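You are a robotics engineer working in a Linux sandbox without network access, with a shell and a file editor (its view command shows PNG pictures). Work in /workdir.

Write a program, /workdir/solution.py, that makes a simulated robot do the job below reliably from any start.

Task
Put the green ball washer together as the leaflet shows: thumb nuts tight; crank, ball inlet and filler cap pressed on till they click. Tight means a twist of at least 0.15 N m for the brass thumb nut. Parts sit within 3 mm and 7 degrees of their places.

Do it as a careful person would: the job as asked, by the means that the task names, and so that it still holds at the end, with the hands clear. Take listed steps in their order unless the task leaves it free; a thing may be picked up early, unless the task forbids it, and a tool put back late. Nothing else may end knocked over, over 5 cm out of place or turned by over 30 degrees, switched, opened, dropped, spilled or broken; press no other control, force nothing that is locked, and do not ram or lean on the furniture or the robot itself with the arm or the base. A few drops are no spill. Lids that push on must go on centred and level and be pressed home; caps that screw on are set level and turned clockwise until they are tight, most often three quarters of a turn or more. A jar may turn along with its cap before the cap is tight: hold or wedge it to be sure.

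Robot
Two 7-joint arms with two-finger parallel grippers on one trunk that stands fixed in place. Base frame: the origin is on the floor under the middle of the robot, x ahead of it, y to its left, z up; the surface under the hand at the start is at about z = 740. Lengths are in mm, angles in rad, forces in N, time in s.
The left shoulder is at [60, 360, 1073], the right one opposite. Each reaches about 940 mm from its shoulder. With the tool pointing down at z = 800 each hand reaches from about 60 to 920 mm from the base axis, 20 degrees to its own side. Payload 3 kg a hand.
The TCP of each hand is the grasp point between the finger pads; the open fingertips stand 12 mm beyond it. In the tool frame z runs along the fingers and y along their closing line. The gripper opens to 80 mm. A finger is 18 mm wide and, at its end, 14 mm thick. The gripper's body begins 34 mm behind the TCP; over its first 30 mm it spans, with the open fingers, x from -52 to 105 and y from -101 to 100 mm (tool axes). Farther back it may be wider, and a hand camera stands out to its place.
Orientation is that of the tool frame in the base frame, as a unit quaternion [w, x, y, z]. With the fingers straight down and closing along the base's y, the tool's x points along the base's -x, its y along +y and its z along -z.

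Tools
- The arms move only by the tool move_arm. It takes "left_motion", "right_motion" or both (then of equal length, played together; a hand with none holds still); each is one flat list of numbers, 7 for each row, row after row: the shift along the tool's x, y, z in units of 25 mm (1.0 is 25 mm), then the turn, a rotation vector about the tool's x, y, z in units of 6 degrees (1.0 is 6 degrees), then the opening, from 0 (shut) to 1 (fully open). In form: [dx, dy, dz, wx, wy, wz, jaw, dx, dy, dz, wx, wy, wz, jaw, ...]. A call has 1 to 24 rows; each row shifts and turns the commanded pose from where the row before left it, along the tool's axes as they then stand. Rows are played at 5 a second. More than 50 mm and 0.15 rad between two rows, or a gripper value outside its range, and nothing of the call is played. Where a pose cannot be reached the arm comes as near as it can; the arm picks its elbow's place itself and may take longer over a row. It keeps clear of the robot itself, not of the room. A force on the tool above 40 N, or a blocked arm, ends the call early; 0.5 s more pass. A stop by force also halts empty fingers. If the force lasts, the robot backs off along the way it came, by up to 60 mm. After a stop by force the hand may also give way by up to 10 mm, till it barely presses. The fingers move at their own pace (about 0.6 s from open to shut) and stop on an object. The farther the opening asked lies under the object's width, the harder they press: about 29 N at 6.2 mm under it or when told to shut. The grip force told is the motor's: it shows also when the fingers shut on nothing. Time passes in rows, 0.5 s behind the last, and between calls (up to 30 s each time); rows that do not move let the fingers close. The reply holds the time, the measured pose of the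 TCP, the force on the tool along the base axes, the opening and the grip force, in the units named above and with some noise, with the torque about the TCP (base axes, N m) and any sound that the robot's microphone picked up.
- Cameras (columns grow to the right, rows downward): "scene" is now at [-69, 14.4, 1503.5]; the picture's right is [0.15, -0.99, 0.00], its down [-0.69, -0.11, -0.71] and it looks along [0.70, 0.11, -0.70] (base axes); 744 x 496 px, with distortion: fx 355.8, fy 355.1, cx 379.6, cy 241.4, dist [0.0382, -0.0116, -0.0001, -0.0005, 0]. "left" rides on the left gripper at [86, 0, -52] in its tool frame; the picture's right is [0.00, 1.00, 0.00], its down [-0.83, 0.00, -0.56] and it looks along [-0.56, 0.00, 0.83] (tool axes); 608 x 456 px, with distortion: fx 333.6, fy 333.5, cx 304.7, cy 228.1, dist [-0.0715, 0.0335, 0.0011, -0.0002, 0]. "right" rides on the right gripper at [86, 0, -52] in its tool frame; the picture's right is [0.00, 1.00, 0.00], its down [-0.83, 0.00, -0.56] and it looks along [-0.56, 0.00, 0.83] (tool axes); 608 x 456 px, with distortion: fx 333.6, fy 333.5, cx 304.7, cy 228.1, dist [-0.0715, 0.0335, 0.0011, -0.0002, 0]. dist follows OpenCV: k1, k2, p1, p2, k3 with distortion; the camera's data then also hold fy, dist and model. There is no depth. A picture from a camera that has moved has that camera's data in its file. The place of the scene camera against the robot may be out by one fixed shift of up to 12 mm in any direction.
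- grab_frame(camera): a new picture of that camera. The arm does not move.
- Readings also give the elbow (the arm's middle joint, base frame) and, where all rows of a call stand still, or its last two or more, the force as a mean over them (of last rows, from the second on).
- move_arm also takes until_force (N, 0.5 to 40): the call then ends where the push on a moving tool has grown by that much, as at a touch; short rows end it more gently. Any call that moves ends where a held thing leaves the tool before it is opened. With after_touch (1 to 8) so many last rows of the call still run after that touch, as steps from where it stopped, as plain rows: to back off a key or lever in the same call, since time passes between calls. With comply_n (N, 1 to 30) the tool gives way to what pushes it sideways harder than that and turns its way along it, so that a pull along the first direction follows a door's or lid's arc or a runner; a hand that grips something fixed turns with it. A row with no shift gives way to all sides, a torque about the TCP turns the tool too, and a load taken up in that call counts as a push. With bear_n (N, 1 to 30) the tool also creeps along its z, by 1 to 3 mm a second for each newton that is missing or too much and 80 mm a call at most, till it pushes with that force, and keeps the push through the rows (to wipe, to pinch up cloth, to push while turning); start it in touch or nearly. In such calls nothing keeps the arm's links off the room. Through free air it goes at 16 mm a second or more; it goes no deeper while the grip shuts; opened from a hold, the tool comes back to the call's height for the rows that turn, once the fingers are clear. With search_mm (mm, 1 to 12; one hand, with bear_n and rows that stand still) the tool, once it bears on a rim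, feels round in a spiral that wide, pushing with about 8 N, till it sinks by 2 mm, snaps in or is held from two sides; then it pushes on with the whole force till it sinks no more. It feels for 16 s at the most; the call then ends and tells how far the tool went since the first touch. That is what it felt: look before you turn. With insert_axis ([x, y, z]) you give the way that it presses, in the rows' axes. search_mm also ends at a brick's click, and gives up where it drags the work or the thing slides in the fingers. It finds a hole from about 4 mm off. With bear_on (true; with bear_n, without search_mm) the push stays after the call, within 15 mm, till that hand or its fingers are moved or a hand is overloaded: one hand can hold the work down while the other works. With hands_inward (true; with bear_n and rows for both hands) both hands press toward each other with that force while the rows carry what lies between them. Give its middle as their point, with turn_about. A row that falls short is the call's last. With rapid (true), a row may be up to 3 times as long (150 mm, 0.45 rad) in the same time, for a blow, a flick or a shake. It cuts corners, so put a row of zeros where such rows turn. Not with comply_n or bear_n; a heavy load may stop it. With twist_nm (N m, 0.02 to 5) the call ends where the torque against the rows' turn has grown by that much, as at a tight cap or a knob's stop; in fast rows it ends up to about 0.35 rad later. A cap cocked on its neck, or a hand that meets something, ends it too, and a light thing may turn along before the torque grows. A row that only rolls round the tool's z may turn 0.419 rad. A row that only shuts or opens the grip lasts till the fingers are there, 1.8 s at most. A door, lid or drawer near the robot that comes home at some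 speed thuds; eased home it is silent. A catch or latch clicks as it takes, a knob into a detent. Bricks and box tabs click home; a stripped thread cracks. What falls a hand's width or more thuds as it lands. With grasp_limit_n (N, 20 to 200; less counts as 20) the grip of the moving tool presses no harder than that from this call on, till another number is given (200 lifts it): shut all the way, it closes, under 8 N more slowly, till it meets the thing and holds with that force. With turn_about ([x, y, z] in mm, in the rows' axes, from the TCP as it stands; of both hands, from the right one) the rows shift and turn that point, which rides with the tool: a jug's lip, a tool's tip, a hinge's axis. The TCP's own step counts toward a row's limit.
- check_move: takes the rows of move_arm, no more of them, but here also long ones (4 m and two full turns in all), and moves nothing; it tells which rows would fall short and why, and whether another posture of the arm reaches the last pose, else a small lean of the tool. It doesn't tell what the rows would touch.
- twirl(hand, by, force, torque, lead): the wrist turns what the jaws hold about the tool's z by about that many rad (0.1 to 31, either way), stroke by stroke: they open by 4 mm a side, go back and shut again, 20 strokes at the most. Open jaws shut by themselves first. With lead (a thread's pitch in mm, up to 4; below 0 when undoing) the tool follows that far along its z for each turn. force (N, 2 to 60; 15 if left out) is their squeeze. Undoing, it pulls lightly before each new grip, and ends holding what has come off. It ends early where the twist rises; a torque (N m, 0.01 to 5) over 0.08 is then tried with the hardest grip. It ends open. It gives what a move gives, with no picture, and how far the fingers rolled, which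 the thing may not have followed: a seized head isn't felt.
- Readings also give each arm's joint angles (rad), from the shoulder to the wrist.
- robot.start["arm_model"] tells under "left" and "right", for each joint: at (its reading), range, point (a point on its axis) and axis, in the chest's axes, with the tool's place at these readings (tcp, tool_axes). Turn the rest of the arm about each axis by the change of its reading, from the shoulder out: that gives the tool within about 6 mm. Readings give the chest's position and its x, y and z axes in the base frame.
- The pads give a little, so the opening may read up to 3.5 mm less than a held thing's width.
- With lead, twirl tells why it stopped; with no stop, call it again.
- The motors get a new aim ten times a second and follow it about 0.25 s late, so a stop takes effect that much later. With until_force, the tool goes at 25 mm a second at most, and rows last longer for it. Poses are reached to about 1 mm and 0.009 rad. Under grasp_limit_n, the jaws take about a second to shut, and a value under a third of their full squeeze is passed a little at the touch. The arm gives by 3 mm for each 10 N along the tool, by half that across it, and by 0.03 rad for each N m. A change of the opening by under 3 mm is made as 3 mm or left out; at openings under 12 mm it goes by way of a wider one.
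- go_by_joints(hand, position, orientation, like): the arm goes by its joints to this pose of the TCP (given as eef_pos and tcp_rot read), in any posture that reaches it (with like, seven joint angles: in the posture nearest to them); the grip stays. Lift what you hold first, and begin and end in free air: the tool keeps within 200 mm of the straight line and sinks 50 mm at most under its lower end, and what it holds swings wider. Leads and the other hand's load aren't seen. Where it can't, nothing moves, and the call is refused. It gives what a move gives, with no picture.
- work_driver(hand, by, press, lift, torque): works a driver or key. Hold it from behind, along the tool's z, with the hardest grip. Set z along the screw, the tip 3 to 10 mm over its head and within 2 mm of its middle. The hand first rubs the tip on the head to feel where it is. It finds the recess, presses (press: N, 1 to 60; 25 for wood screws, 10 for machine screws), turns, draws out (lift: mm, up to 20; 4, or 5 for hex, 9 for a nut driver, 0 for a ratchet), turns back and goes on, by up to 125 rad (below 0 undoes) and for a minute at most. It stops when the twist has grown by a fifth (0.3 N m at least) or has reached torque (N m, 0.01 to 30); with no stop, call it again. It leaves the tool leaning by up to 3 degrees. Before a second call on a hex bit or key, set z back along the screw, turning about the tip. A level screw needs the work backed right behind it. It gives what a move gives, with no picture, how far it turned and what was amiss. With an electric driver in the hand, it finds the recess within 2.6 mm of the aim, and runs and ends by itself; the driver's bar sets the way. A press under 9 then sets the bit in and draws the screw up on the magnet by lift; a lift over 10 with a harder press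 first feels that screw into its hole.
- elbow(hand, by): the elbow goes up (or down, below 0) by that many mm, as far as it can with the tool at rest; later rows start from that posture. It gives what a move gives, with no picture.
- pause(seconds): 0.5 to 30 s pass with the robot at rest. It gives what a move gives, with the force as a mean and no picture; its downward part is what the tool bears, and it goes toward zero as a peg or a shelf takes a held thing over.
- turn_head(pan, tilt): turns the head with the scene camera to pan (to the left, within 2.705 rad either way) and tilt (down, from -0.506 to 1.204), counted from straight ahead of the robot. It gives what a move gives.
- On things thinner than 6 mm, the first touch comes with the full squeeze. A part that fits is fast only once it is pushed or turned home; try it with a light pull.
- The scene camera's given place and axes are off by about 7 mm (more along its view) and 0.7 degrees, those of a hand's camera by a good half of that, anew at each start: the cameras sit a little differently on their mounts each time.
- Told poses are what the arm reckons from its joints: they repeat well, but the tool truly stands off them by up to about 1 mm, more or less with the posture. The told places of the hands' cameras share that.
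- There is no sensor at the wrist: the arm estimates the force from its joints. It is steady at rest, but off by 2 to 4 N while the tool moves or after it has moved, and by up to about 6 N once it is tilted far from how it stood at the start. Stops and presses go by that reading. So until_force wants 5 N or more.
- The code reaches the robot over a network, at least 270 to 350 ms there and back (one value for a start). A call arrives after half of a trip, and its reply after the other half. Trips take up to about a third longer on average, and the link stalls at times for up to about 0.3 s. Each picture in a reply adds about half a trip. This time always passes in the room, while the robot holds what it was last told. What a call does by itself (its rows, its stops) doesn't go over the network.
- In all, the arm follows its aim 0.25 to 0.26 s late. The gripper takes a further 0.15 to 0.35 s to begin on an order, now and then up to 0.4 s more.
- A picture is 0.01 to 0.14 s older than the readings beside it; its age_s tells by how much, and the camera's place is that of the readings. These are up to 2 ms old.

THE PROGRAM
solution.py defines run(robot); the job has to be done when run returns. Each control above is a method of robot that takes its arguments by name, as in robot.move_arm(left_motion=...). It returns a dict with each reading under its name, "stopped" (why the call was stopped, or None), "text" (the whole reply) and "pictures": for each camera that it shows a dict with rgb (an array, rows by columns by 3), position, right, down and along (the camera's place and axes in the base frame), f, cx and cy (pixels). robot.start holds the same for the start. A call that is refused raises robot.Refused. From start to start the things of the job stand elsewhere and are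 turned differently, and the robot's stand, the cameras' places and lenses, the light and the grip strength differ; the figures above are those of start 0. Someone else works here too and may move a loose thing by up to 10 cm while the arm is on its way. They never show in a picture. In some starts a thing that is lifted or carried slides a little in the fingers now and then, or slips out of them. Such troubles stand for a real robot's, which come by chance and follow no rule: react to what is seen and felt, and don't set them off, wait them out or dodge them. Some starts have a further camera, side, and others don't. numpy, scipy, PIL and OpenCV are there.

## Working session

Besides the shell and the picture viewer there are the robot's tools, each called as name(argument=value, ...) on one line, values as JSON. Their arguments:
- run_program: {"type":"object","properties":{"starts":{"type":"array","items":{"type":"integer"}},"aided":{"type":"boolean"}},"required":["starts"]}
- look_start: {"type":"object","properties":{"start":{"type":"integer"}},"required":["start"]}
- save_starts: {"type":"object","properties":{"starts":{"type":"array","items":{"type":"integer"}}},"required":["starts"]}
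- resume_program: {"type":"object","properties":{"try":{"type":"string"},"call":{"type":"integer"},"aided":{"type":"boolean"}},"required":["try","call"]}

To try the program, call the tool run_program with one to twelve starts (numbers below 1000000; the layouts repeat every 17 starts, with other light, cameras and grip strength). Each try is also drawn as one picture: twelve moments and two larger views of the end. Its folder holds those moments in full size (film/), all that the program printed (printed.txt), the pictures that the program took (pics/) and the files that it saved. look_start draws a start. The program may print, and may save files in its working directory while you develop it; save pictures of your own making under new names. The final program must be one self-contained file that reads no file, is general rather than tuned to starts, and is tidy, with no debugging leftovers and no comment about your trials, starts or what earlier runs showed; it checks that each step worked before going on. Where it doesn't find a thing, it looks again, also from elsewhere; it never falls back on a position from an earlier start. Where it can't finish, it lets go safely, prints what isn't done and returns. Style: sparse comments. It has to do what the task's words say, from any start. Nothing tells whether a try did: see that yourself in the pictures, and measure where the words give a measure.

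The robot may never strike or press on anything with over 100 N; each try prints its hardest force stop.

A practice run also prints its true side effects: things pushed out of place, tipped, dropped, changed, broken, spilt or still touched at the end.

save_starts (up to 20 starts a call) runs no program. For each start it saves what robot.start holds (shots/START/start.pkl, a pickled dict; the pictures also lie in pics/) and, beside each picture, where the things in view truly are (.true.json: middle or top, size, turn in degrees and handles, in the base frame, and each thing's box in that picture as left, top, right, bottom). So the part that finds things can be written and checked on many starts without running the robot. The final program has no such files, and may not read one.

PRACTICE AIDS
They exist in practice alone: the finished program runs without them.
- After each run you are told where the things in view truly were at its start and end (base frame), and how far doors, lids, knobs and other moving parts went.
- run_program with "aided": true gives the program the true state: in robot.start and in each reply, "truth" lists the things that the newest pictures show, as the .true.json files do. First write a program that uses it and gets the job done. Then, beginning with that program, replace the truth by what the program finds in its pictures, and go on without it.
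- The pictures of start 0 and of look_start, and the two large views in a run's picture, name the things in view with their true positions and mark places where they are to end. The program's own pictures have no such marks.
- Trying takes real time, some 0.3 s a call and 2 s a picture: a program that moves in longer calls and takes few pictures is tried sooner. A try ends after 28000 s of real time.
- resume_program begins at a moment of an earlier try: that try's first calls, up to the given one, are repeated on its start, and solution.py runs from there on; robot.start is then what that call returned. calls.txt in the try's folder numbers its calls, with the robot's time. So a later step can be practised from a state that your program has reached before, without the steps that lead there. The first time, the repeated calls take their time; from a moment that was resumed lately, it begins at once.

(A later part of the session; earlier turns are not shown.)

```bash
cd /workdir; cat src/a_*.py src/b_*.py
```

```text
"""Assembles the green ball washer with two arms and their hand cameras."""
import re
from collections import Counter, namedtuple
from functools import cached_property, lru_cache

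import cv2
import numpy as np
from scipy.optimize import least_squares
from scipy.spatial import Delaunay, cKDTree
from scipy.spatial.distance import cdist
from scipy.spatial.transform import Rotation

X, Y, Z = np.eye(3)
inv = np.linalg.inv
rad = np.radians


# ---------------------------------------------------------------- poses

def unit(v):
    return v / np.maximum(np.linalg.norm(v, axis=-1, keepdims=True), 1e-9)


def shift(x=0.0, y=0.0, z=0.0):
    T = np.eye(4)
    T[:3, 3] = x, y, z
    return T


def turn(vector):
    T = np.eye(4)
    T[:3, :3] = cv2.Rodrigues(np.asarray(vector, float))[0]
    return T


def rx(deg):
    return turn(X * rad(deg))


def ry(deg):
    return turn(Y * rad(deg))


def rz(deg):
    return turn(Z * rad(deg))


def twist(v):
    """A small motion: three shifts in mm, then a rotation vector in degrees."""
    return shift(*v[:3]) @ turn(rad(v[3:6]))


def twists(*axes):
    """All small motions made of the values given for each of the six numbers."""
    v = np.stack(np.meshgrid(*axes, indexing='ij'), -1).reshape(-1, 6).astype(float)
    T = np.tile(np.eye(4), (len(v), 1, 1))
    T[:, :3, :3], T[:, :3, 3] = Rotation.from_rotvec(rad(v[:, 3:])).as_matrix(), v[:, :3]
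    return T


def spread(most, step):
    return np.arange(-round(most / step), round(most / step) + 1) * step


def pose_of(position, axes):
    u, _, vt = np.linalg.svd(np.asarray(axes, float))
    T = shift(*position)
    T[:3, :3] = u @ vt
    return T


def distance(A, B):
    return np.linalg.norm(A[:3, 3] - B[:3, 3])


def rotvec(T):
    return Rotation.from_matrix(T[:3, :3]).as_rotvec()


def angle(A, B):
    return np.degrees(np.linalg.norm(rotvec(inv(A) @ B)))


def apply(T, points):
    return points @ T[:3, :3].T + T[:3, 3]


def placed(T, position):
    T = T.copy()
    T[:3, 3] = position
    return T


def between(A, B, part):
    return placed(A @ turn(rotvec(inv(A) @ B) * part), A[:3, 3] + (B[:3, 3] - A[:3, 3]) * part)


def heading(T):
    return np.degrees(np.arctan2(T[1, 0] - T[0, 1], T[0, 0] + T[1, 1]))


DOWN = ry(180)
ALONG_X = np.array([[0, 0, 1, 0], [1, 0, 0, 0], [0, 1, 0, 0], [0, 0, 0, 1.0]])
ALONG_Y = np.array([[1, 0, 0, 0], [0, 0, 1, 0], [0, 1, 0, 0], [0, 0, 0, 1.0]])


# ---------------------------------------------------------------- solids

def arc(x, y, radius, start=0.0, stop=360.0, count=24, closed=False):
    a = rad(np.linspace(start, stop, count, endpoint=closed))
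    return np.c_[x + radius * np.cos(a), y + radius * np.sin(a)]


class Solid:
    """A union of convex prisms, with points sampled on its edges and its skin."""

    def __init__(self, step=2.0, bevel=0.3):
        self.step, self.bevel = step, bevel
        self.hulls, self.bounds, self.colours, self.prints, self.lines, self.patches = ([] for _ in range(6))

    def add_edge(self, T, a, b, n1, n2, radius, kind=0):
        count = max(1, round(np.linalg.norm(b - a) / self.step))
        points = apply(T, a + np.outer((np.arange(count) + 0.5) / count, b - a))
        rest = np.r_[(np.array([unit(b - a), n1, n2]) @ T[:3, :3].T).ravel(), radius, kind]
        self.lines.append(np.c_[points, np.tile(rest, (count, 1))])

    def prism(self, outline, low, high, colour, T=np.eye(4), bevel=None, edges=True):
        bevel = self.bevel if bevel is None else bevel
        a = np.c_[np.array(outline, float), np.zeros(len(outline))]
        if np.cross(a, np.roll(a, -1, 0))[:, 2].sum() < 0:
            a = a[::-1]
        b = np.roll(a, -1, 0)
        out = unit(np.cross(b - a, Z))
        normals = np.r_[out, [Z, -Z]] @ T[:3, :3].T
        offsets = np.r_[(out * a).sum(1), high, -low] + normals @ T[:3, 3]
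        self.hulls.append((normals, offsets))
        self.bounds.append(apply(T, np.r_[a + low * Z, a + high * Z]))
        self.colours.append(colour)
        levels = np.linspace(low, high, max(2, round((high - low) / self.step)) * 2 + 1)[1::2]
        for i in range(len(a)):
            count = max(1, round(np.linalg.norm(b[i] - a[i]) / self.step))
            row = a[i] + np.outer((np.arange(count) + 0.5) / count, b[i] - a[i])
            self.add_skin(T, (row[:, None] + levels[:, None] * Z).reshape(-1, 3), out[i], colour)
            if edges:
                self.add_edge(T, a[i] + high * Z, b[i] + high * Z, out[i], Z, bevel)
                self.add_edge(T, a[i] + low * Z, b[i] + low * Z, out[i], -Z, bevel)
                smooth = out[i] @ out[i - 1] > 0.9
                self.add_edge(T, a[i] + low * Z, a[i] + high * Z, out[i - 1], out[i], bevel, kind=smooth)
        axes = [np.linspace(p, q, max(1, round((q - p) / self.step)) * 2 + 1)[1::2]
                for p, q in zip(a.min(0), a.max(0))]
        grid = np.stack(np.meshgrid(*axes), -1).reshape(-1, 3)
        grid = grid[(grid @ out.T < (out * a).sum(1)).all(1)]
        self.add_skin(T, grid + high * Z, Z, colour)
        self.add_skin(T, grid + low * Z, -Z, colour)

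    def add_skin(self, T, points, normal, colour):
        self.patches.append(np.c_[apply(T, points), np.tile(np.r_[T[:3, :3] @ normal, colour], (len(points), 1))])

    def box(self, x0, x1, y0, y1, z0, z1, colour, **how):
        self.prism([(x0, y0), (x1, y0), (x1, y1), (x0, y1)], z0, z1, colour, **how)

    def rod(self, x, y, radius, low, high, colour, **how):
        self.prism(arc(x, y, radius * 1.003, count=28), low, high, colour, **how)

    def tube(self, inner, outer, low, high, colour):
        a, b = arc(0, 0, inner * 1.002, count=32), arc(0, 0, outer * 1.002, count=32)
        for i in range(32):
            self.prism([a[i], b[i], b[i - 1], a[i - 1]], low, high, colour, edges=False)
            for ring, sign in ((a, -1), (b, 1)):
                p, q, r = np.c_[ring[[i - 2, i - 1, i]], np.zeros(3)]
                before, out = sign * unit(p + q), sign * unit(q + r)
                self.add_edge(np.eye(4), q + high * Z, r + high * Z, out, Z, self.bevel)
                self.add_edge(np.eye(4), q + low * Z, r + low * Z, out, -Z, self.bevel)
                if sign > 0:
                    self.add_edge(np.eye(4), q + low * Z, q + high * Z, before, out, self.bevel, kind=1)

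    def mark(self, outline, level, T=np.eye(4), side=1, colour=None):
        """An outline on a flat face: the rim of a hole or the border of a print."""
        a = np.c_[np.array(outline, float), np.full(len(outline), level)]
        for p, q in zip(a, np.roll(a, -1, 0)):
            self.add_edge(T, p, q, side * Z, side * Z, 0.0, kind=2)
        if colour:
            self.prints.append((apply(T, a), side * T[:3, 2], colour))

    def depth(self, points):
        """About how far points lie outside the solid; negative inside."""
        return np.maximum.reduceat(points @ self.normals.T - self.offsets, self.first, axis=1).min(1)

    def finish(self):
        self.normals = np.concatenate([h[0] for h in self.hulls]).astype(np.float32)
        self.offsets = np.concatenate([h[1] for h in self.hulls]).astype(np.float32)
        self.first = np.cumsum([0] + [len(h[1]) for h in self.hulls[:-1]])
        self.corners = np.concatenate(self.bounds)
        self.cuts = np.cumsum([len(b) for b in self.bounds])[:-1]
        self.middle = (self.corners.min(0) + self.corners.max(0)) / 2
        self.radius = np.linalg.norm(self.corners - self.middle, axis=1).max()
        e = np.concatenate(self.lines or [np.zeros((0, 14))])
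        p, n1, n2 = e[:, :3], e[:, 6:9], e[:, 9:12]
        free = self.depth(p + 0.02 * (n1 + n2)) > 0
        for a, b in ((n1, n2), (n2, n1)):
            free &= self.depth(p + 0.02 * a - 0.1 * unit(b - a * (a * b).sum(1, keepdims=True))) > 0
        self.edges = e[free | (e[:, 13] == 2)]
        skin = np.concatenate(self.patches)
        self.skin = skin[self.depth(skin[:, :3] + 0.1 * skin[:, 3:6]) > 0]
        cloud = np.r_[self.edges[:, :3], self.skin[:, :3]]
        self.cloud = cloud[np.unique(np.floor(cloud / 3.5), axis=0, return_index=True)[1]].astype(np.float32)
        return self

    def hides(self, eye, points):
        """Which points the solid covers as seen from the eye."""
        near = (self.normals @ eye - self.offsets).astype(np.float32)
        rate = (points - eye).astype(np.float32) @ self.normals.T
        rate[np.abs(rate) < 1e-6] = 1e-6
        at = -near / rate
        enter = np.maximum.reduceat(np.where(rate < 0, at, 0), self.first, axis=1)
        leave = np.minimum.reduceat(np.where(rate > 0, at, 1), self.first, axis=1)
        return (enter < leave).any(1)

    def seen_edges(self, eye):
        """Visible edge points, their directions, and how rounded they look (0 for outlines and marks)."""
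        e = self.edges
        f1, f2 = (((eye - e[:, :3]) * e[:, k:k + 3]).sum(1) > 0 for k in (6, 9))
        rim = f1 != f2
        keep = rim | (f1 & (e[:, 13] != 1))
        e, rim = e[keep], rim[keep]
        p, along, n1, n2, radius = e[:, :3], e[:, 3:6], e[:, 6:9], e[:, 9:12], e[:, 12:13]
        side = unit(np.cross(along, eye - p))
        out = np.where(rim[:, None], side * np.sign((side * (n1 + n2)).sum(1, keepdims=True)), unit(n1 + n2))
        free = ~self.hides(eye, p + 0.1 * out + 0.3 * unit(eye - p))
        p = p + radius * (out - (n1 + n2) / (1 + (n1 * n2).sum(1, keepdims=True)))
        return p[free], along[free], np.where(rim, 0, radius[:, 0])[free]

    def seen_skin(self, eye, most=400):
        s = self.skin[(unit(eye - self.skin[:, :3]) * self.skin[:, 3:6]).sum(1) > 0.15]
        s = s[np.linspace(0, len(s) - 1, min(most, len(s))).astype(int)]
        return s[~self.hides(eye, s[:, :3] + 0.2 * s[:, 3:6])]

# ---------------------------------------------------------------- shapes, in mm: x away from the robot, y left, z up

TABLE, GREEN, BLUE, YELLOW, RED, BLACK, PALE, WOOD, SLATE = range(9)


def make_tub():
    s = Solid(4.0, 0.2)
    s.box(-97.8, 97.8, -71.5, 71.5, 0, 8.5, GREEN, bevel=2)
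    for a in (1, -1):
        s.box(a * 85, a * 90, -55, 55, 8.5, 99, GREEN, bevel=1)
        s.box(a * 70, a * 85, -30, 30, 8.5, 37.2, GREEN, bevel=1.5)
        wall = sorted((a * 50, a * 55))
        s.box(-12.2, 12.2, *wall, 8.5, 51, GREEN)
        for b in (1, -1):
            s.prism([(b * 12.2, 8.5), (b * 85, 8.5), (b * 85, 99), (b * 14.2, 99), (b * 12.2, 97)], *wall, GREEN, ALONG_Y)
            s.box(b * 66, b * 84, a * 55, a * 72, 83, 97.5, GREEN, bevel=1.5)
            s.rod(b * 75, a * 63, 3, 97.5, 116, PALE, bevel=1)
            s.box(a * 76.6, a * 85, b * 25.7, b * 30, 37.2, 75, GREEN)
            s.box(a * 76.6, a * 78.6, b * 20.7, b * 25.7, 37.2, 75, GREEN)
    s.mark([(-30.3, 35), (30.3, 35), (30.3, 86), (-30.3, 86)], -90.2, ALONG_X, side=-1, colour=YELLOW)
    return s.finish()


def make_bearing(height, colour, level):
    s = Solid(1.5, 0.3)
    groove = arc(0, 0, 5.6, 0, 180, 7, closed=True)
    for (x0, z0), (x1, z1) in zip(groove, groove[1:]):
        s.prism([(x0, level(z0)), (x1, level(z1)), (x1, level(height)), (x0, level(height))], -6.9, 6.9, colour, ALONG_Y)
    for a in (1, -1):
        s.box(a * 5.6, a * 11.5, -6.9, 6.9, 0, height, colour)
        for b in (1, -1):
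            s.box(a * 11.5, a * 16.8, b * 3.1, b * 6.9, 0, height, colour)
    return s.finish()


def make_pad():
    s = Solid(2.0, 0.4)
    s.box(-2, 2, -25, 25, 0, 60, SLATE)
    s.box(-16, -2, -18.3, 18.3, 1.2, 45.4, BLUE, bevel=1)
    return s.finish()


def make_roller():
    s = Solid(2.0, 0.3)
    for low, high in ((-81.5, -22), (22, 61)):
        s.rod(0, 0, 5, low, high, PALE, T=ALONG_Y)
    for y in (42.3, -42.3, -66.3):
        s.rod(0, 0, 8, y - 2.1, y + 2.1, PALE, T=ALONG_Y)
    s.rod(0, 0, 25.7, -22, 22, PALE, T=ALONG_Y, bevel=1.5)
    return s.finish()


def make_crank():
    s = Solid(1.5, 0.5)
    s.rod(0, 0, 10, -16, 0, PALE, T=ALONG_Y)
    plate = np.r_[arc(6, 5.6, 4, 0, 90, 5, True), arc(-6, 5.6, 4, 90, 180, 5, True), arc(0, -42, 10, 180, 360, 13, True)]
    s.prism(plate, -20.4, -16, PALE, ALONG_Y)
    s.rod(0, -42, 8.3, -24.4, -20.4, RED, T=ALONG_Y, edges=False)
    s.rod(0, -42, 9.7, -54.3, -24.4, RED, T=ALONG_Y, bevel=1.6)
    s.mark(arc(0, 0, 5.25), 0, ALONG_Y)
    return s.finish()


def make_lid():
    s = Solid(3.0, 0.5)
    corners = ((1, 1, 0), (-1, 1, 90), (-1, -1, 180), (1, -1, 270))
    s.prism(np.concatenate([arc(a * 83, b * 66, 8, t, t + 90, 5, True) for a, b, t in corners]), 0, 5, GREEN)
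    s.box(-1, 13, -35.3, 35.3, 5, 25, GREEN)
    s.mark([(3.6, -30.5), (8.3, -30.5), (8.3, 30.5), (3.6, 30.5)], 25)
    s.mark(arc(-47, 0, 25.3, count=48), 5)
    s.mark(arc(55, 0, 10.7), 5)
    for a, b, _ in corners:
        s.mark(arc(a * 75, b * 63, 3.6, count=12), 5)
    return s.finish()


def make_nut():
    s = Solid(1.5, 1.2)
    s.rod(0, 0, 11, 0, 12, YELLOW)
    s.mark(arc(0, 0, 3.5, count=14), 12)
    s.mark(arc(0, 0, 3.5, count=14), 0, side=-1)
    return s.finish()


def make_inlet():
    s = Solid(3.0, 0.5)
    s.tube(26.3, 29, 7, 31, YELLOW)
    s.tube(22, 24.8, 0, 7, YELLOW)
    return s.finish()


def make_cap():
    s = Solid(1.5, 2.0)
    s.rod(0, 0, 15, 7, 20, BLUE)
    s.rod(0, 0, 10, 0, 7, BLUE)
    return s.finish()


def make_sign():
    s = Solid(2.0, 0.4)
    s.box(-2, 2, -30, 30, 0, 70, PALE)
    s.mark([(3.5, 44.4), (-18.1, 54), (3.5, 63.4)], -2.1, ALONG_X, side=-1, colour=RED)
    return s.finish()


def make_rest(colour, *boxes):
    s = Solid(4.0)
    for box in boxes:
        s.box(*box, colour, edges=False)
    return s.finish()


def make_leaflet():
    s = Solid(8.0)
    s.box(0, 4, -210, 210, 0, 302, PALE, T=ry(25), edges=False)
    s.mark([(-210, 0), (210, 0), (210, 302), (-210, 302)], 0, ry(25) @ ALONG_X, side=-1)
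    return s.finish()


def make_finger():
    """What a finger may hide, with y counted from its pad's face."""
    s = Solid(8.0)
    s.box(-10.8, 10.8, -0.5, 15, -6.3, 10.3, BLACK, edges=False)
    s.prism([(7, -5), (16, -5), (30, -22), (30, -36), (8, -36)], -11.5, 11.5, BLACK, ALONG_X, edges=False)
    return s.finish()


def make_finger_marks():
    """The sharp edges of the open fingers' dark pads, as the hand's camera sees them."""
    s = Solid(0.7)
    s.box(-1, 1, -1, 1, 200, 201, BLACK, edges=False)
    for side in (1, -1):
        for a, b in (((-9.6, 43, -5), (-9.6, 47.5, -5)), ((9.6, 42.5, 9), (9.6, 47.5, 9)),
                     ((9.6, 48.85, -3), (9.6, 48.85, 7)), ((-7.6, 48.85, -5), (7.6, 48.85, -5))):
            s.add_edge(np.eye(4), np.multiply(a, (1, side, 1)), np.multiply(b, (1, side, 1)), X, X, 0.0, kind=2)
    return s.finish()




class Hand:
    """The room that a gripper with its camera, and what it holds, takes up."""

    def __init__(self, opening, load=None):
        plain, half = np.eye(4), opening / 2
        boxes = [(plain, (-20.5, -102, -104), (20.5, 102, -34)), (plain, (-32, -36, -104), (32, 36, -48)),
                 (plain, (-53, -16, -82), (-20, 16, -44)), (plain, (28, -13, -106), (95, 13, -70)),
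                 (shift(86, 0, -52) @ ry(-34), (-14, -16, -38), (14, 16, -9)),
                 (plain, (-26, -93, -142), (26, 0, -104)), (plain, (-11, 0, -122), (11, 96, -104))]
        boxes += [(rz(yaw), (-45, -19, -160), (45, 19, -104)) for yaw in (0, 45, 90, 135)]
        for side in (plain, rz(180)):
            boxes += [(side, (-9.5, half, -6), (9.5, half + 14, 12)), (side, (-10.5, half, -16), (10.5, half + 21, -6)),
                      (side, (-10.5, half, -34), (10.5, half + 27, -16))]
        if load:
            boxes.append((load[1], load[0].corners.min(0), load[0].corners.max(0)))
        frames = [T @ shift(*np.add(low, high) / 2) for T, low, high in boxes]
        self.halves = np.float32([np.subtract(high, low) / 2 for _, low, high in boxes])
        self.axes = np.concatenate([T[:3, :3] for T in frames], 1).astype(np.float32)
        self.offsets = np.concatenate([T[:3, 3] @ T[:3, :3] for T in frames]).astype(np.float32)
        signs = np.array(list(np.ndindex(2, 2, 2))) * 2 - 1
        self.corners = np.concatenate([apply(T, signs * h) for T, h in zip(frames, self.halves)])

    def clearance(self, T, cloud, level, most=25.0):
        """The gap between the hand at T and the points of a cloud or the table."""
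        points = apply(inv(T).astype(np.float32), cloud)
        points = points[((points > self.corners.min(0) - most) & (points < self.corners.max(0) + most)).all(1)]
        beyond = np.abs(points @ self.axes - self.offsets).reshape(len(points), len(self.halves), 3) - self.halves
        gap = np.sqrt(np.square(np.maximum(beyond, 0)).sum(2).min(initial=most ** 2))
        return min(gap, 2 * (apply(T, self.corners)[:, 2].min() - level))


@lru_cache(None)
def bare_hand(opening):
    return Hand(min(80, opening))
```

```bash
cd /workdir; cat src/c_*.py src/d_*.py
```

```text
# ---------------------------------------------------------------- pictures

def blur(image, sigma):
    return cv2.GaussianBlur(image, (0, 0), sigma)


def disc(radius):
    return cv2.getStructuringElement(cv2.MORPH_ELLIPSE, (2 * round(radius) + 1,) * 2)


class View:
    """One picture with its lens and the pose of its camera."""

    def __init__(self, picture, level=740.0):
        self.rgb = np.asarray(picture['rgb'])[..., :3]
        self.size = np.array(self.rgb.shape[1::-1])
        self.focal = np.array([picture['f'], picture.get('fy', picture['f'])])
        self.centre = np.array([picture['cx'], picture['cy']])
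        self.lens = np.array(picture.get('dist', np.zeros(5)), float)
        self.pose = self.told = pose_of(picture['position'], np.transpose([picture[k] for k in ('right', 'down', 'along')]))
        self.level = level
        self.blockers = []
        tone = self.rgb.astype(np.float32)
        self.tone = blur(tone * np.float32(120 / np.percentile(tone, 70)), 0.6)

    def local(self, T):
        return inv(self.pose) @ T

    def project(self, points):
        """Pixels of points given in the camera's axes."""
        n = points[..., :2] / np.maximum(points[..., 2:], 1.0)
        x, y = n[..., 0], n[..., 1]
        k1, k2, p1, p2, k3 = self.lens
        r = np.minimum(x * x + y * y, 2.0)
        skew = np.stack([2 * p1 * x * y + p2 * (r + 2 * x * x), p1 * (r + 2 * y * y) + 2 * p2 * x * y], -1)
        pixels = (n * (1 + r * (k1 + r * (k2 + r * k3)))[..., None] + skew) * self.focal + self.centre
        return np.clip(pixels, -9000, 9000)

    def pixels(self, points):
        return self.project(apply(inv(self.pose), points))

    def on_level(self, pixels, z):
        K = np.array([[self.focal[0], 0, self.centre[0]], [0, self.focal[1], self.centre[1]], [0, 0, 1]])
        n = cv2.undistortPoints(np.asarray(pixels, float).reshape(-1, 1, 2), K, self.lens).reshape(-1, 2)
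        rays = np.c_[n, np.ones(len(n))] @ self.pose[:3, :3].T
        return self.pose[:3, 3] + rays * (z - self.pose[2, 3]) / np.minimum(rays[:, 2:], -1e-3)

    def shows(self, points, but=None):
        """Which points in the camera's axes lie in the picture with nothing known in front of them."""
        uv = self.project(points)
        ok = (points[:, 2] > 20) & (uv > 3).all(1) & (uv < self.size - 4).all(1)
        rays = unit(points)
        for owner, solid, T in self.blockers:
            if owner is not but:
                middle = apply(T, solid.middle)
                near = ok & (np.linalg.norm(np.cross(rays, middle), axis=1) < solid.radius)
                if near.any():
                    back = inv(T)
                    ok[near] = ~solid.hides(back[:3, 3], apply(back, points[near]))
        return ok

    def paint(self, canvas, solid, T, colour=None, origin=(0, 0), zoom=1.0):
        """Draws a solid at T in the camera's axes, far pieces first."""
        points = apply(T, solid.corners)
        uv = np.round((self.project(points) - origin) * zoom * 8).astype(np.int32)
        pieces = zip(np.split(points, solid.cuts), np.split(uv, solid.cuts), solid.colours)
        for piece, corners, own in sorted(pieces, key=lambda p: -np.linalg.norm(p[0], axis=1).min()):
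            if piece[:, 2].max() > 20:
                cv2.fillConvexPoly(canvas, cv2.convexHull(corners), colour or own, shift=3)
        for outline, normal, own in solid.prints:
            if (inv(T)[:3, 3] - outline[0]) @ normal > 0:
                corners = np.round((self.project(apply(T, outline)) - origin) * zoom * 8).astype(np.int32)
                cv2.fillConvexPoly(canvas, corners, colour or own, shift=3)
        return canvas

    def sample(self, image, pixels):
        uv = np.ascontiguousarray(pixels, np.float32).reshape(len(pixels), -1, 2)
        values = cv2.remap(image, uv, None, cv2.INTER_LINEAR, borderMode=cv2.BORDER_REPLICATE)
        return values.reshape(pixels.shape[:-1] + image.shape[2:])

    @cached_property
    def colours(self):
        """The colour class of each pixel, judged against the table top near it."""
        log = np.log(blur(self.tone, 0.7) + 8)
        look = np.dstack([log[..., 0] - log[..., 1], log[..., 2] - log[..., 1], log.mean(2)])
        coarse = cv2.resize(look, None, fx=0.125, fy=0.125, interpolation=cv2.INTER_AREA)
        grid = np.mgrid[:coarse.shape[0], :coarse.shape[1]][::-1].reshape(2, -1).T * 8 + 3.5
        ground = self.on_level(grid, self.level).reshape(coarse.shape)
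        bare = (np.abs(ground[..., 0] - 700) < 200) & (np.abs(ground[..., 1] - 80) < 520)
        bare &= (np.abs(coarse[..., :2] - (0.04, -0.12)) < 0.22).all(2) & (coarse[..., 2] > 4.2)
        table = np.float32([0.06, -0.13, 4.8])
        for band in (1.0, 0.1, 0.05):
            bare &= (np.abs(coarse - table) < (band, band, 5 * band)).all(2)
            table = np.median(coarse[bare], 0) if bare.sum() > 20 else table
        weight = bare[..., None].astype(np.float32)
        nearby = blur((coarse - table) * weight, 3) / (blur(weight, 3)[..., None] + 0.02)
        red, blue, light = np.moveaxis(look - table - cv2.resize(nearby, tuple(self.size)), 2, 0)
        slope = np.hypot(*np.gradient(look[..., 2]))
        scale = self.focal[0] / max(self.pose[2, 3] - self.level, 100)
        odd = ((light > 0.1) | (blue > 0.055) | (slope > 0.045)).astype(np.uint8)
        odd = cv2.erode(cv2.morphologyEx(odd, cv2.MORPH_CLOSE, disc(2.5 * scale)), disc(1))
        dark = cv2.morphologyEx((light < -0.62).astype(np.uint8), cv2.MORPH_OPEN, disc(1.2 * scale))
        classes = np.where(odd, PALE, TABLE).astype(np.uint8)
        classes[(blue < -0.13) & (red > 0.06)] = WOOD
        classes[(dark > 0) & (blue > -0.1)] = BLACK
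        classes[(blue < -0.42) & (red > -0.2)] = YELLOW
        classes[red < -0.3] = GREEN
        classes[(blue > 0.4) & (red < -0.25)] = BLUE
        classes[(red > 0.45) & (blue > -0.3)] = RED
        return classes

    @cached_property
    def grain(self):
        """The direction of the edge at each pixel as a doubled angle, its length telling how clear it is."""
        down, right = np.gradient(blur(self.tone, 0.5), axis=(0, 1))
        xx, yy, xy = (right * right).sum(2), (down * down).sum(2), (right * down).sum(2)
        power = xx + yy
        return np.dstack([xx - yy, 2 * xy]) / (power + 4 * np.sqrt(power) + 6)[..., None]

    def find_edges(self, pixels, normals, reach):
        """Offset along each normal to the likeliest edge in reach, and how clear that edge is."""
        steps = np.arange(-reach - 1.5, reach + 1.6, 0.5)
        line = pixels[:, None] + steps[:, None] * normals[:, None]
        across = normals[:, None, ::-1] * (1.2, -1.2)
        profile = sum(self.sample(self.tone, line + k * across) for k in (-1, 0, 1)) / 3
        slope = np.linalg.norm(profile[:, 4:] - profile[:, :-4], axis=2) / 2
        left, mid, right = slope[:, :-2], slope[:, 1:-1], slope[:, 2:]
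        steps = steps[3:-3]
        score = ((mid >= left) & (mid > right)) * mid / (mid + 12) * np.exp(-(steps / reach) ** 2)
        row, best = np.arange(len(mid)), score.argmax(1)
        left, mid, right = left[row, best], mid[row, best], right[row, best]
        offset = steps[best] + 0.25 * np.clip((right - left) / np.maximum(2 * mid - left - right, 1e-6), -1, 1)
        return offset, (score[row, best] > 0) * mid ** 2 / (mid ** 2 + 25)


def edge_scores(view, owner, solid, poses):
    """How well each of many like poses, in the camera's axes, lays the solid's edges along the picture's."""
    T = poses[len(poses) // 2]
    points, along, rounding = solid.seen_edges(inv(T)[:3, 3])
    keep = np.flatnonzero(view.shows(apply(T, points), owner))
    if len(keep) < 8:
        return 1e-6 * (np.arange(len(poses)) == len(poses) // 2)
    keep = keep[np.linspace(0, len(keep) - 1, min(len(keep), 130)).astype(int)]
    uv, ahead = (view.project(p @ poses[:, :3, :3].transpose(0, 2, 1) + poses[:, None, :3, 3])
                 for p in (points[keep], points[keep] + 0.2 * along[keep]))
    x, y = np.moveaxis(unit(ahead - uv), 2, 0)
    grain, weight = view.sample(view.grain, uv), np.where(rounding[keep], 0.5, 1)
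    return (grain[..., 0] * (y * y - x * x) - grain[..., 1] * 2 * x * y) @ weight / weight.sum()


def match_edges(view, owner, solid, T, reach):
    """Pairs the visible edges of a solid, at T in the camera's axes, with edges in the picture."""
    points, along, rounding = solid.seen_edges(inv(T)[:3, 3])
    keep = view.shows(apply(T, points), owner)
    points, along, rounding, outline = points[keep], along[keep], rounding[keep], rounding[keep] == 0
    uv = view.project(apply(T, points))
    direction = view.project(apply(T, points + 0.2 * along)) - uv
    normals = unit(direction)[:, ::-1] * (1, -1)
    if len(points) == 0:
        return points, uv, normals, np.zeros(0), np.zeros(0)
    offset, clear = view.find_edges(uv, normals, reach)
    spacing = np.linalg.norm(direction, axis=1) * solid.step / 0.2
    weight = np.minimum(1, spacing / 2.5) / (1 + (rounding * view.focal[0] / apply(T, points)[:, 2]) ** 4)
    pairs = cKDTree(uv).query_pairs(reach + 1.5 + np.median(spacing) / 2, output_type='ndarray')
    a, b = np.r_[pairs, pairs[:, ::-1]].T
    gap = ((uv[b] - uv[a]) * normals[a]).sum(1)
    twin = (np.abs((normals[a] * normals[b]).sum(1)) > 0.9) & (np.abs(gap) < reach + 1.5)
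    twin &= np.linalg.norm(np.cross(points[b] - points[a], along[a]), axis=1) > 1.2
    a, b, gap = a[twin], b[twin], gap[twin]
    # Edges that lie this close merge: the picture's edge may be anywhere between them.
    low, high = np.zeros((2, len(uv)))
    np.minimum.at(low, a, gap)
    np.maximum.at(high, a, gap)
    offset = offset - 0.8 * np.clip(offset, np.maximum(low, -3), np.minimum(high, 3))
    weight[a] *= 0.6
    weight[a[outline[b] & ~outline[a]]] *= 0.15
    return points, uv + offset[:, None] * normals, normals, clear, weight


def fit_edges(sightings, slack, reaches=(6, 4, 2.5, 2), start=None):
    """Fits x so that each (view, owner, solid, pose(x) in the camera's axes) lies on the picture's edges.

    slack is how far each number of x may be from zero. Returns x and, for each sighting,
    the share of its edges that were found in place.
    """
    slack = np.asarray(slack, float)
    x = np.zeros(len(slack)) if start is None else np.array(start, float)
    for reach in reaches:
        matches = [match_edges(view, owner, solid, pose(x), reach) for view, owner, solid, pose in sightings]
        clear, weight = (np.concatenate([m[k] for m in matches]) for k in (3, 4))

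        def misses(x):
            return np.concatenate([((s[0].project(apply(s[3](x), m[0])) - m[1]) * m[2]).sum(1)
                                   for s, m in zip(sightings, matches)])

        miss = misses(x)
        J = np.stack([(misses(x + 0.01 * e) - miss) / 0.01 for e in np.eye(len(x))], 1)
        step = np.zeros(len(x))
        for scale in (0.8, 0.5, 0.3, 0.25, 0.25):
            w = clear * weight / (1 + ((miss + J @ step) / (scale * reach)) ** 2) ** 2
            step = -np.linalg.solve((J.T * w) @ J + np.diag(slack ** -2), (J.T * w) @ miss + x / slack ** 2)
        x = x + step
    hits = weight * np.minimum(1, 2 * clear) * (np.abs(miss + J @ step) < 1.0)
    ends = np.cumsum([len(m[3]) for m in matches])[:-1]
    return x, [h.sum() / (w.sum() + 2) for h, w in zip(np.split(hits, ends), np.split(weight, ends))]


def fit_pose(view, thing, T, slack, reaches=(4, 2.5, 2), about=None):
    """Fits a thing near T in the camera's axes, moving it along the axes of a frame (its own at its middle if none)."""
    solid = thing.kind.solid
    about = T @ shift(*solid.middle) if about is None else about
    rest = inv(about) @ T
    x, (share,) = fit_edges([(view, thing, solid, lambda x: about @ twist(x) @ rest)], slack, reaches)
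    return about @ twist(x) @ rest, share


# ---------------------------------------------------------------- the kit

UPRIGHT = np.eye(4)
HALF_TURN = (UPRIGHT, rz(180))
ROUND = tuple(rz(yaw) for yaw in range(0, 360, 15))

# A way to lie on the table: the part's pose, the colour it is then sought by, and what it rests in.
Stand = namedtuple('Stand', 'pose colour rest')


class Kind:
    """A sort of part: its shape, how it may lie (the usual way first) and how it is held.

    grips are sure enough to fit it with; spare grips only serve to move it or turn it over;
    alike are the turns that leave it looking the same.
    """

    def __init__(self, name, solid, count=0, stands=(), grips=(), spare=(), alike=(UPRIGHT,)):
        self.name, self.solid, self.count = name, solid, count
        self.stands, self.grips, self.spare, self.alike = stands, grips, spare, alike

    @cached_property
    def skewed(self):
        """For each way to lie, grips from all sides that serve to get it into the open."""
        grips = []
        for stand, _, rest in self.stands:
            corners = apply(stand, self.solid.corners)
            for yaw in self.headings(stand, 15) if rest is None else ():
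                low, high = (f(corners @ rz(yaw)[:3, :3], 0) for f in (np.min, np.max))
                at, width = inv(stand) @ rz(yaw) @ shift(*(low + high)[:2] / 2), high[1] - low[1]
                grips += [Grip(grip.pose, width, grip.cost + 12, stand[2, :3])
                          for grip in from_above(high[2] / 2 - 4, width, [0], (0, 18, -18, 32, -32, 42, -42, -50), at) if width < 68]
        return grips

    def headings(self, pose, step):
        """The headings in which it looks different when it lies like that."""
        up = pose[2, :3]
        return np.arange(0, 360 / sum(up @ T[:3, :3] @ up > 0.999 for T in self.alike), step)

    def spins(self, pose):
        return len(self.headings(pose, 30)) > 1

    def nearest(self, pose, other):
        """Of the poses that look the same as this one, the one nearest to the other."""
        return min((pose @ T for T in self.alike), key=lambda T: angle(T, other))


class Thing:
    """A thing on the table; its state is 'fixed', 'loose', 'held' or 'seated'."""

    def __init__(self, kind, pose, state, rest=None):
        self.kind, self.pose, self.state, self.rest = kind, pose, state, rest
        self.range = np.inf

    @property
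    def middle(self):
        return apply(self.pose, self.kind.solid.middle)


class Grip:
    """The tool's pose on a part, the width between the fingers, and how much the grip is shunned.

    In a skewed grip the part may turn as the fingers close; it must lie with a certain side up.
    """

    def __init__(self, pose, width, cost=0.0, up=None):
        self.pose, self.width, self.cost, self.up, self.skewed = pose, width, cost, up, up is not None


class Seat:
    """A part's place on the tub.

    entry is how high above it the part first meets the washer, drop how far it may be left
    to slide by itself, short how far from home it may stop till it is pressed or screwed on,
    press tells whether it must click, asides are the offsets with which to try it in turn,
    and turns are the ways round in which it may sit.
    """

    def __init__(self, name, kind, pose, entry, drop=0.0, short=0.0, press=False, way=Z, asides=(0 * Z,) * 3, turns=None):
        self.name, self.kind, self.pose, self.way, self.asides = name, kind, pose, way, asides
        self.entry, self.drop, self.short, self.press = entry, drop, short, press
        self.turns = turns or kind.alike
        self.thing = self.arm = None
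        self.fast = self.done = False
        self.searches = 0


def lying(solid, colour, *turns):
    return [Stand(shift(z=-apply(T, solid.corners)[:, 2].min()) @ T, colour, None) for T in (UPRIGHT, *turns)]


def from_above(floor, width, yaws, tilts=spread(30, 10), at=UPRIGHT, cost=0.0):
    """Grips whose fingertips reach down to a height over a place on the part."""
    return [Grip(at @ shift(z=floor + 12 * np.cos(rad(tilt)) + 9.5 * abs(np.sin(rad(tilt)))) @ rz(yaw) @ ry(-tilt) @ DOWN,
                 width, cost + abs(tilt) / 10) for yaw in yaws for tilt in tilts]


def all_round(solid, width, at):
    """Grips that close along the y of a place on the part, from every side, with the fingertips short of its far faces."""
    corners = apply(inv(at), solid.corners)
    low, high = corners.min(0) + 1.2, corners.max(0) - 1.2
    grips = []
    for side in (quarter + slant for quarter in range(0, 360, 90) for slant in (0, 18, 33, 42, 48, 57, 72)):
        back, across = ry(side)[:3, 2], 9.5 * np.abs(ry(side)[:3, 0])
        tip = np.where(back > 0.5, np.maximum(-8 * back, low + across), -8 * back)
        tip = np.where(back < -0.5, np.minimum(tip, high - across), tip)
        grips += [Grip(at @ shift(*tip + 12 * back) @ ry(side) @ DOWN @ T, width, 6) for T in HALF_TURN]
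    return [grip for grip in grips if bare_hand(width + 9).clearance(grip.pose, solid.cloud, -np.inf) > 2.5]


def pad_kind():
    s = make_pad()
    grips = from_above(46, 50, (0, 180), spread(40, 10)) + from_above(47, 4, (90, -90), cost=4)
    return Kind('brush pad', s, 2, lying(s, BLUE, ry(90), ry(-90)), grips, all_round(s, 50, shift(z=42)))


def bearing_kind(name, s, grips):
    middle = shift(*s.middle)
    spare = all_round(s, 13.8, middle) + all_round(s, 33.6, middle @ rz(90))
    return Kind(name, s, 2, lying(s, s.colours[0], rx(90), rx(180), ry(90)), grips, spare, HALF_TURN)


def round_kind(name, s, count, width, level, grips, turns, alike=ROUND):
    return Kind(name, s, count, lying(s, s.colours[0], *turns), grips, all_round(s, width, shift(z=level)), alike)


def roller_kind():
    s = make_roller()
    return Kind('roller', s, 1, [Stand(shift(z=32), PALE, CRADLE), *lying(s, PALE)],
                [Grip(T @ shift(z=18.5) @ DOWN, 44) for T in HALF_TURN], alike=tuple(ry(spin) for spin in range(0, 360, 10)))


def crank_kind():
    s = make_crank()
    grips = [grip for side in (90, -90) for grip in from_above(-7, 19.4, (90, -90), spread(20, 10), shift(0, -39.5, -42) @ ry(side))]
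    spare = [grip for side in (90, -90) for grip in from_above(-7, 20.4, (0, 180), at=shift(0, -10.2, 0) @ ry(side), cost=6)]
    return Kind('crank', s, 1, lying(s, RED, ry(-90), ry(90))[1:], grips, spare)


def lid_kind():
    s = make_lid()
    grips = from_above(8, 70.6, (0, 180), spread(10, 10), shift(6)) + from_above(8, 14, (90, -90), [0], shift(6))
    return Kind('lid', s, 1, lying(s, GREEN), grips)


def sign_kind():
    s = make_sign()
    grips = from_above(50, 60, (0, 180), spread(40, 10)) + from_above(50, 4, (90, -90), cost=4) + all_round(s, 60, shift(z=48))
    return Kind('sign', s, 1, [Stand(shift(z=5), WOOD, STAND), *lying(s, PALE, ry(90), ry(-90))[1:]], grips)


CRADLE = Kind('cradle', make_rest(WOOD, (-33, 33, -41, 41, 0, 5), (15, 23, -41, 41, 5, 11), (-23, -15, -41, 41, 5, 11)))
STAND = Kind('stand', make_rest(WOOD, (-20, 20, -40, 40, 0, 5), (2.5, 9, -40, 40, 5, 22), (-9, -2.5, -40, 40, 5, 22)))
TUB, LEAFLET = Kind('tub', make_tub()), Kind('leaflet', make_leaflet())
PAD, ROLLER, CRANK, LID, SIGN = pad_kind(), roller_kind(), crank_kind(), lid_kind(), sign_kind()
LOWER = bearing_kind('lower bearing', make_bearing(16, PALE, lambda z: 16 - z),
                     from_above(5, 13.8, [0]) + from_above(3, 33.6, [90]) + from_above(8, 33.6, [90], spread(30, 5), cost=5))
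UPPER = bearing_kind('upper bearing', make_bearing(31, BLACK, lambda z: z),
                     from_above(15, 13.8, [0], spread(40, 10)) + from_above(17, 33.6, [90]))
NUT = round_kind('thumb nut', make_nut(), 4, 22, 6,
                 from_above(3, 22, [0], [0]) + from_above(3, 22, [0], (-24, -16, -8, 8, 16, 24), cost=16),
                 [ry(90)], ROUND + tuple(T @ shift(z=12) @ rx(180) for T in ROUND))
INLET = round_kind('ball inlet', make_inlet(), 1, 58, 18, from_above(12, 58, [0], spread(20, 10)), [ry(90), ry(180)])
CAP = round_kind('filler cap', make_cap(), 1, 30, 13, from_above(10, 30, [0]), [ry(90), ry(180)])
PARTS = (LID, ROLLER, SIGN, CRANK, INLET, PAD, CAP, NUT, UPPER, LOWER)
FINGER, FINGER_MARKS = make_finger(), make_finger_marks()


def leaflet_order():
    """The seats in the order of the leaflet's steps."""
    sides = (('right', -1), ('left', 1))
    return [
        *(Seat(f'{end} brush pad', PAD, rz(yaw) @ shift(81.3, 0, 38.5), 62, drop=24) for end, yaw in (('far', 0), ('near', 180))),
        *(Seat(f'{side} lower bearing', LOWER, shift(-0.4, 52.5 * y, 52), 48, drop=16) for side, y in sides),
        Seat('roller', ROLLER, shift(z=67.4), 38, drop=4, asides=np.outer((0, 1.3, -1.3, 2.5, -2.5), Y)),
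        *(Seat(f'{side} upper bearing', UPPER, shift(-0.4, 52.5 * y, 68), 32, drop=10, asides=np.outer((0.5, 1.4, 2.3), y * Y))
          for side, y in sides),
        Seat('crank', CRANK, shift(0, -68.4, 67.4) @ ry(-90), 14, short=6, press=True, way=-Y, turns=(UPRIGHT, ry(180))),
        Seat('lid', LID, shift(z=99.8), 17),
        *(Seat(f'{end} {side} thumb nut', NUT, shift(75 * x, 63 * y, 104.8), 12, short=8.5)
          for end, x in (('near', -1), ('far', 1)) for side, y in sides[::-x]),
        Seat('filler cap', CAP, shift(55, 0, 97.8), 7, short=4, press=True),
        Seat('ball inlet', INLET, shift(-47, 0, 97.8), 7, short=4, press=True),
        Seat('sign', SIGN, shift(5.95, 0, 104.8), 20),
    ]
```

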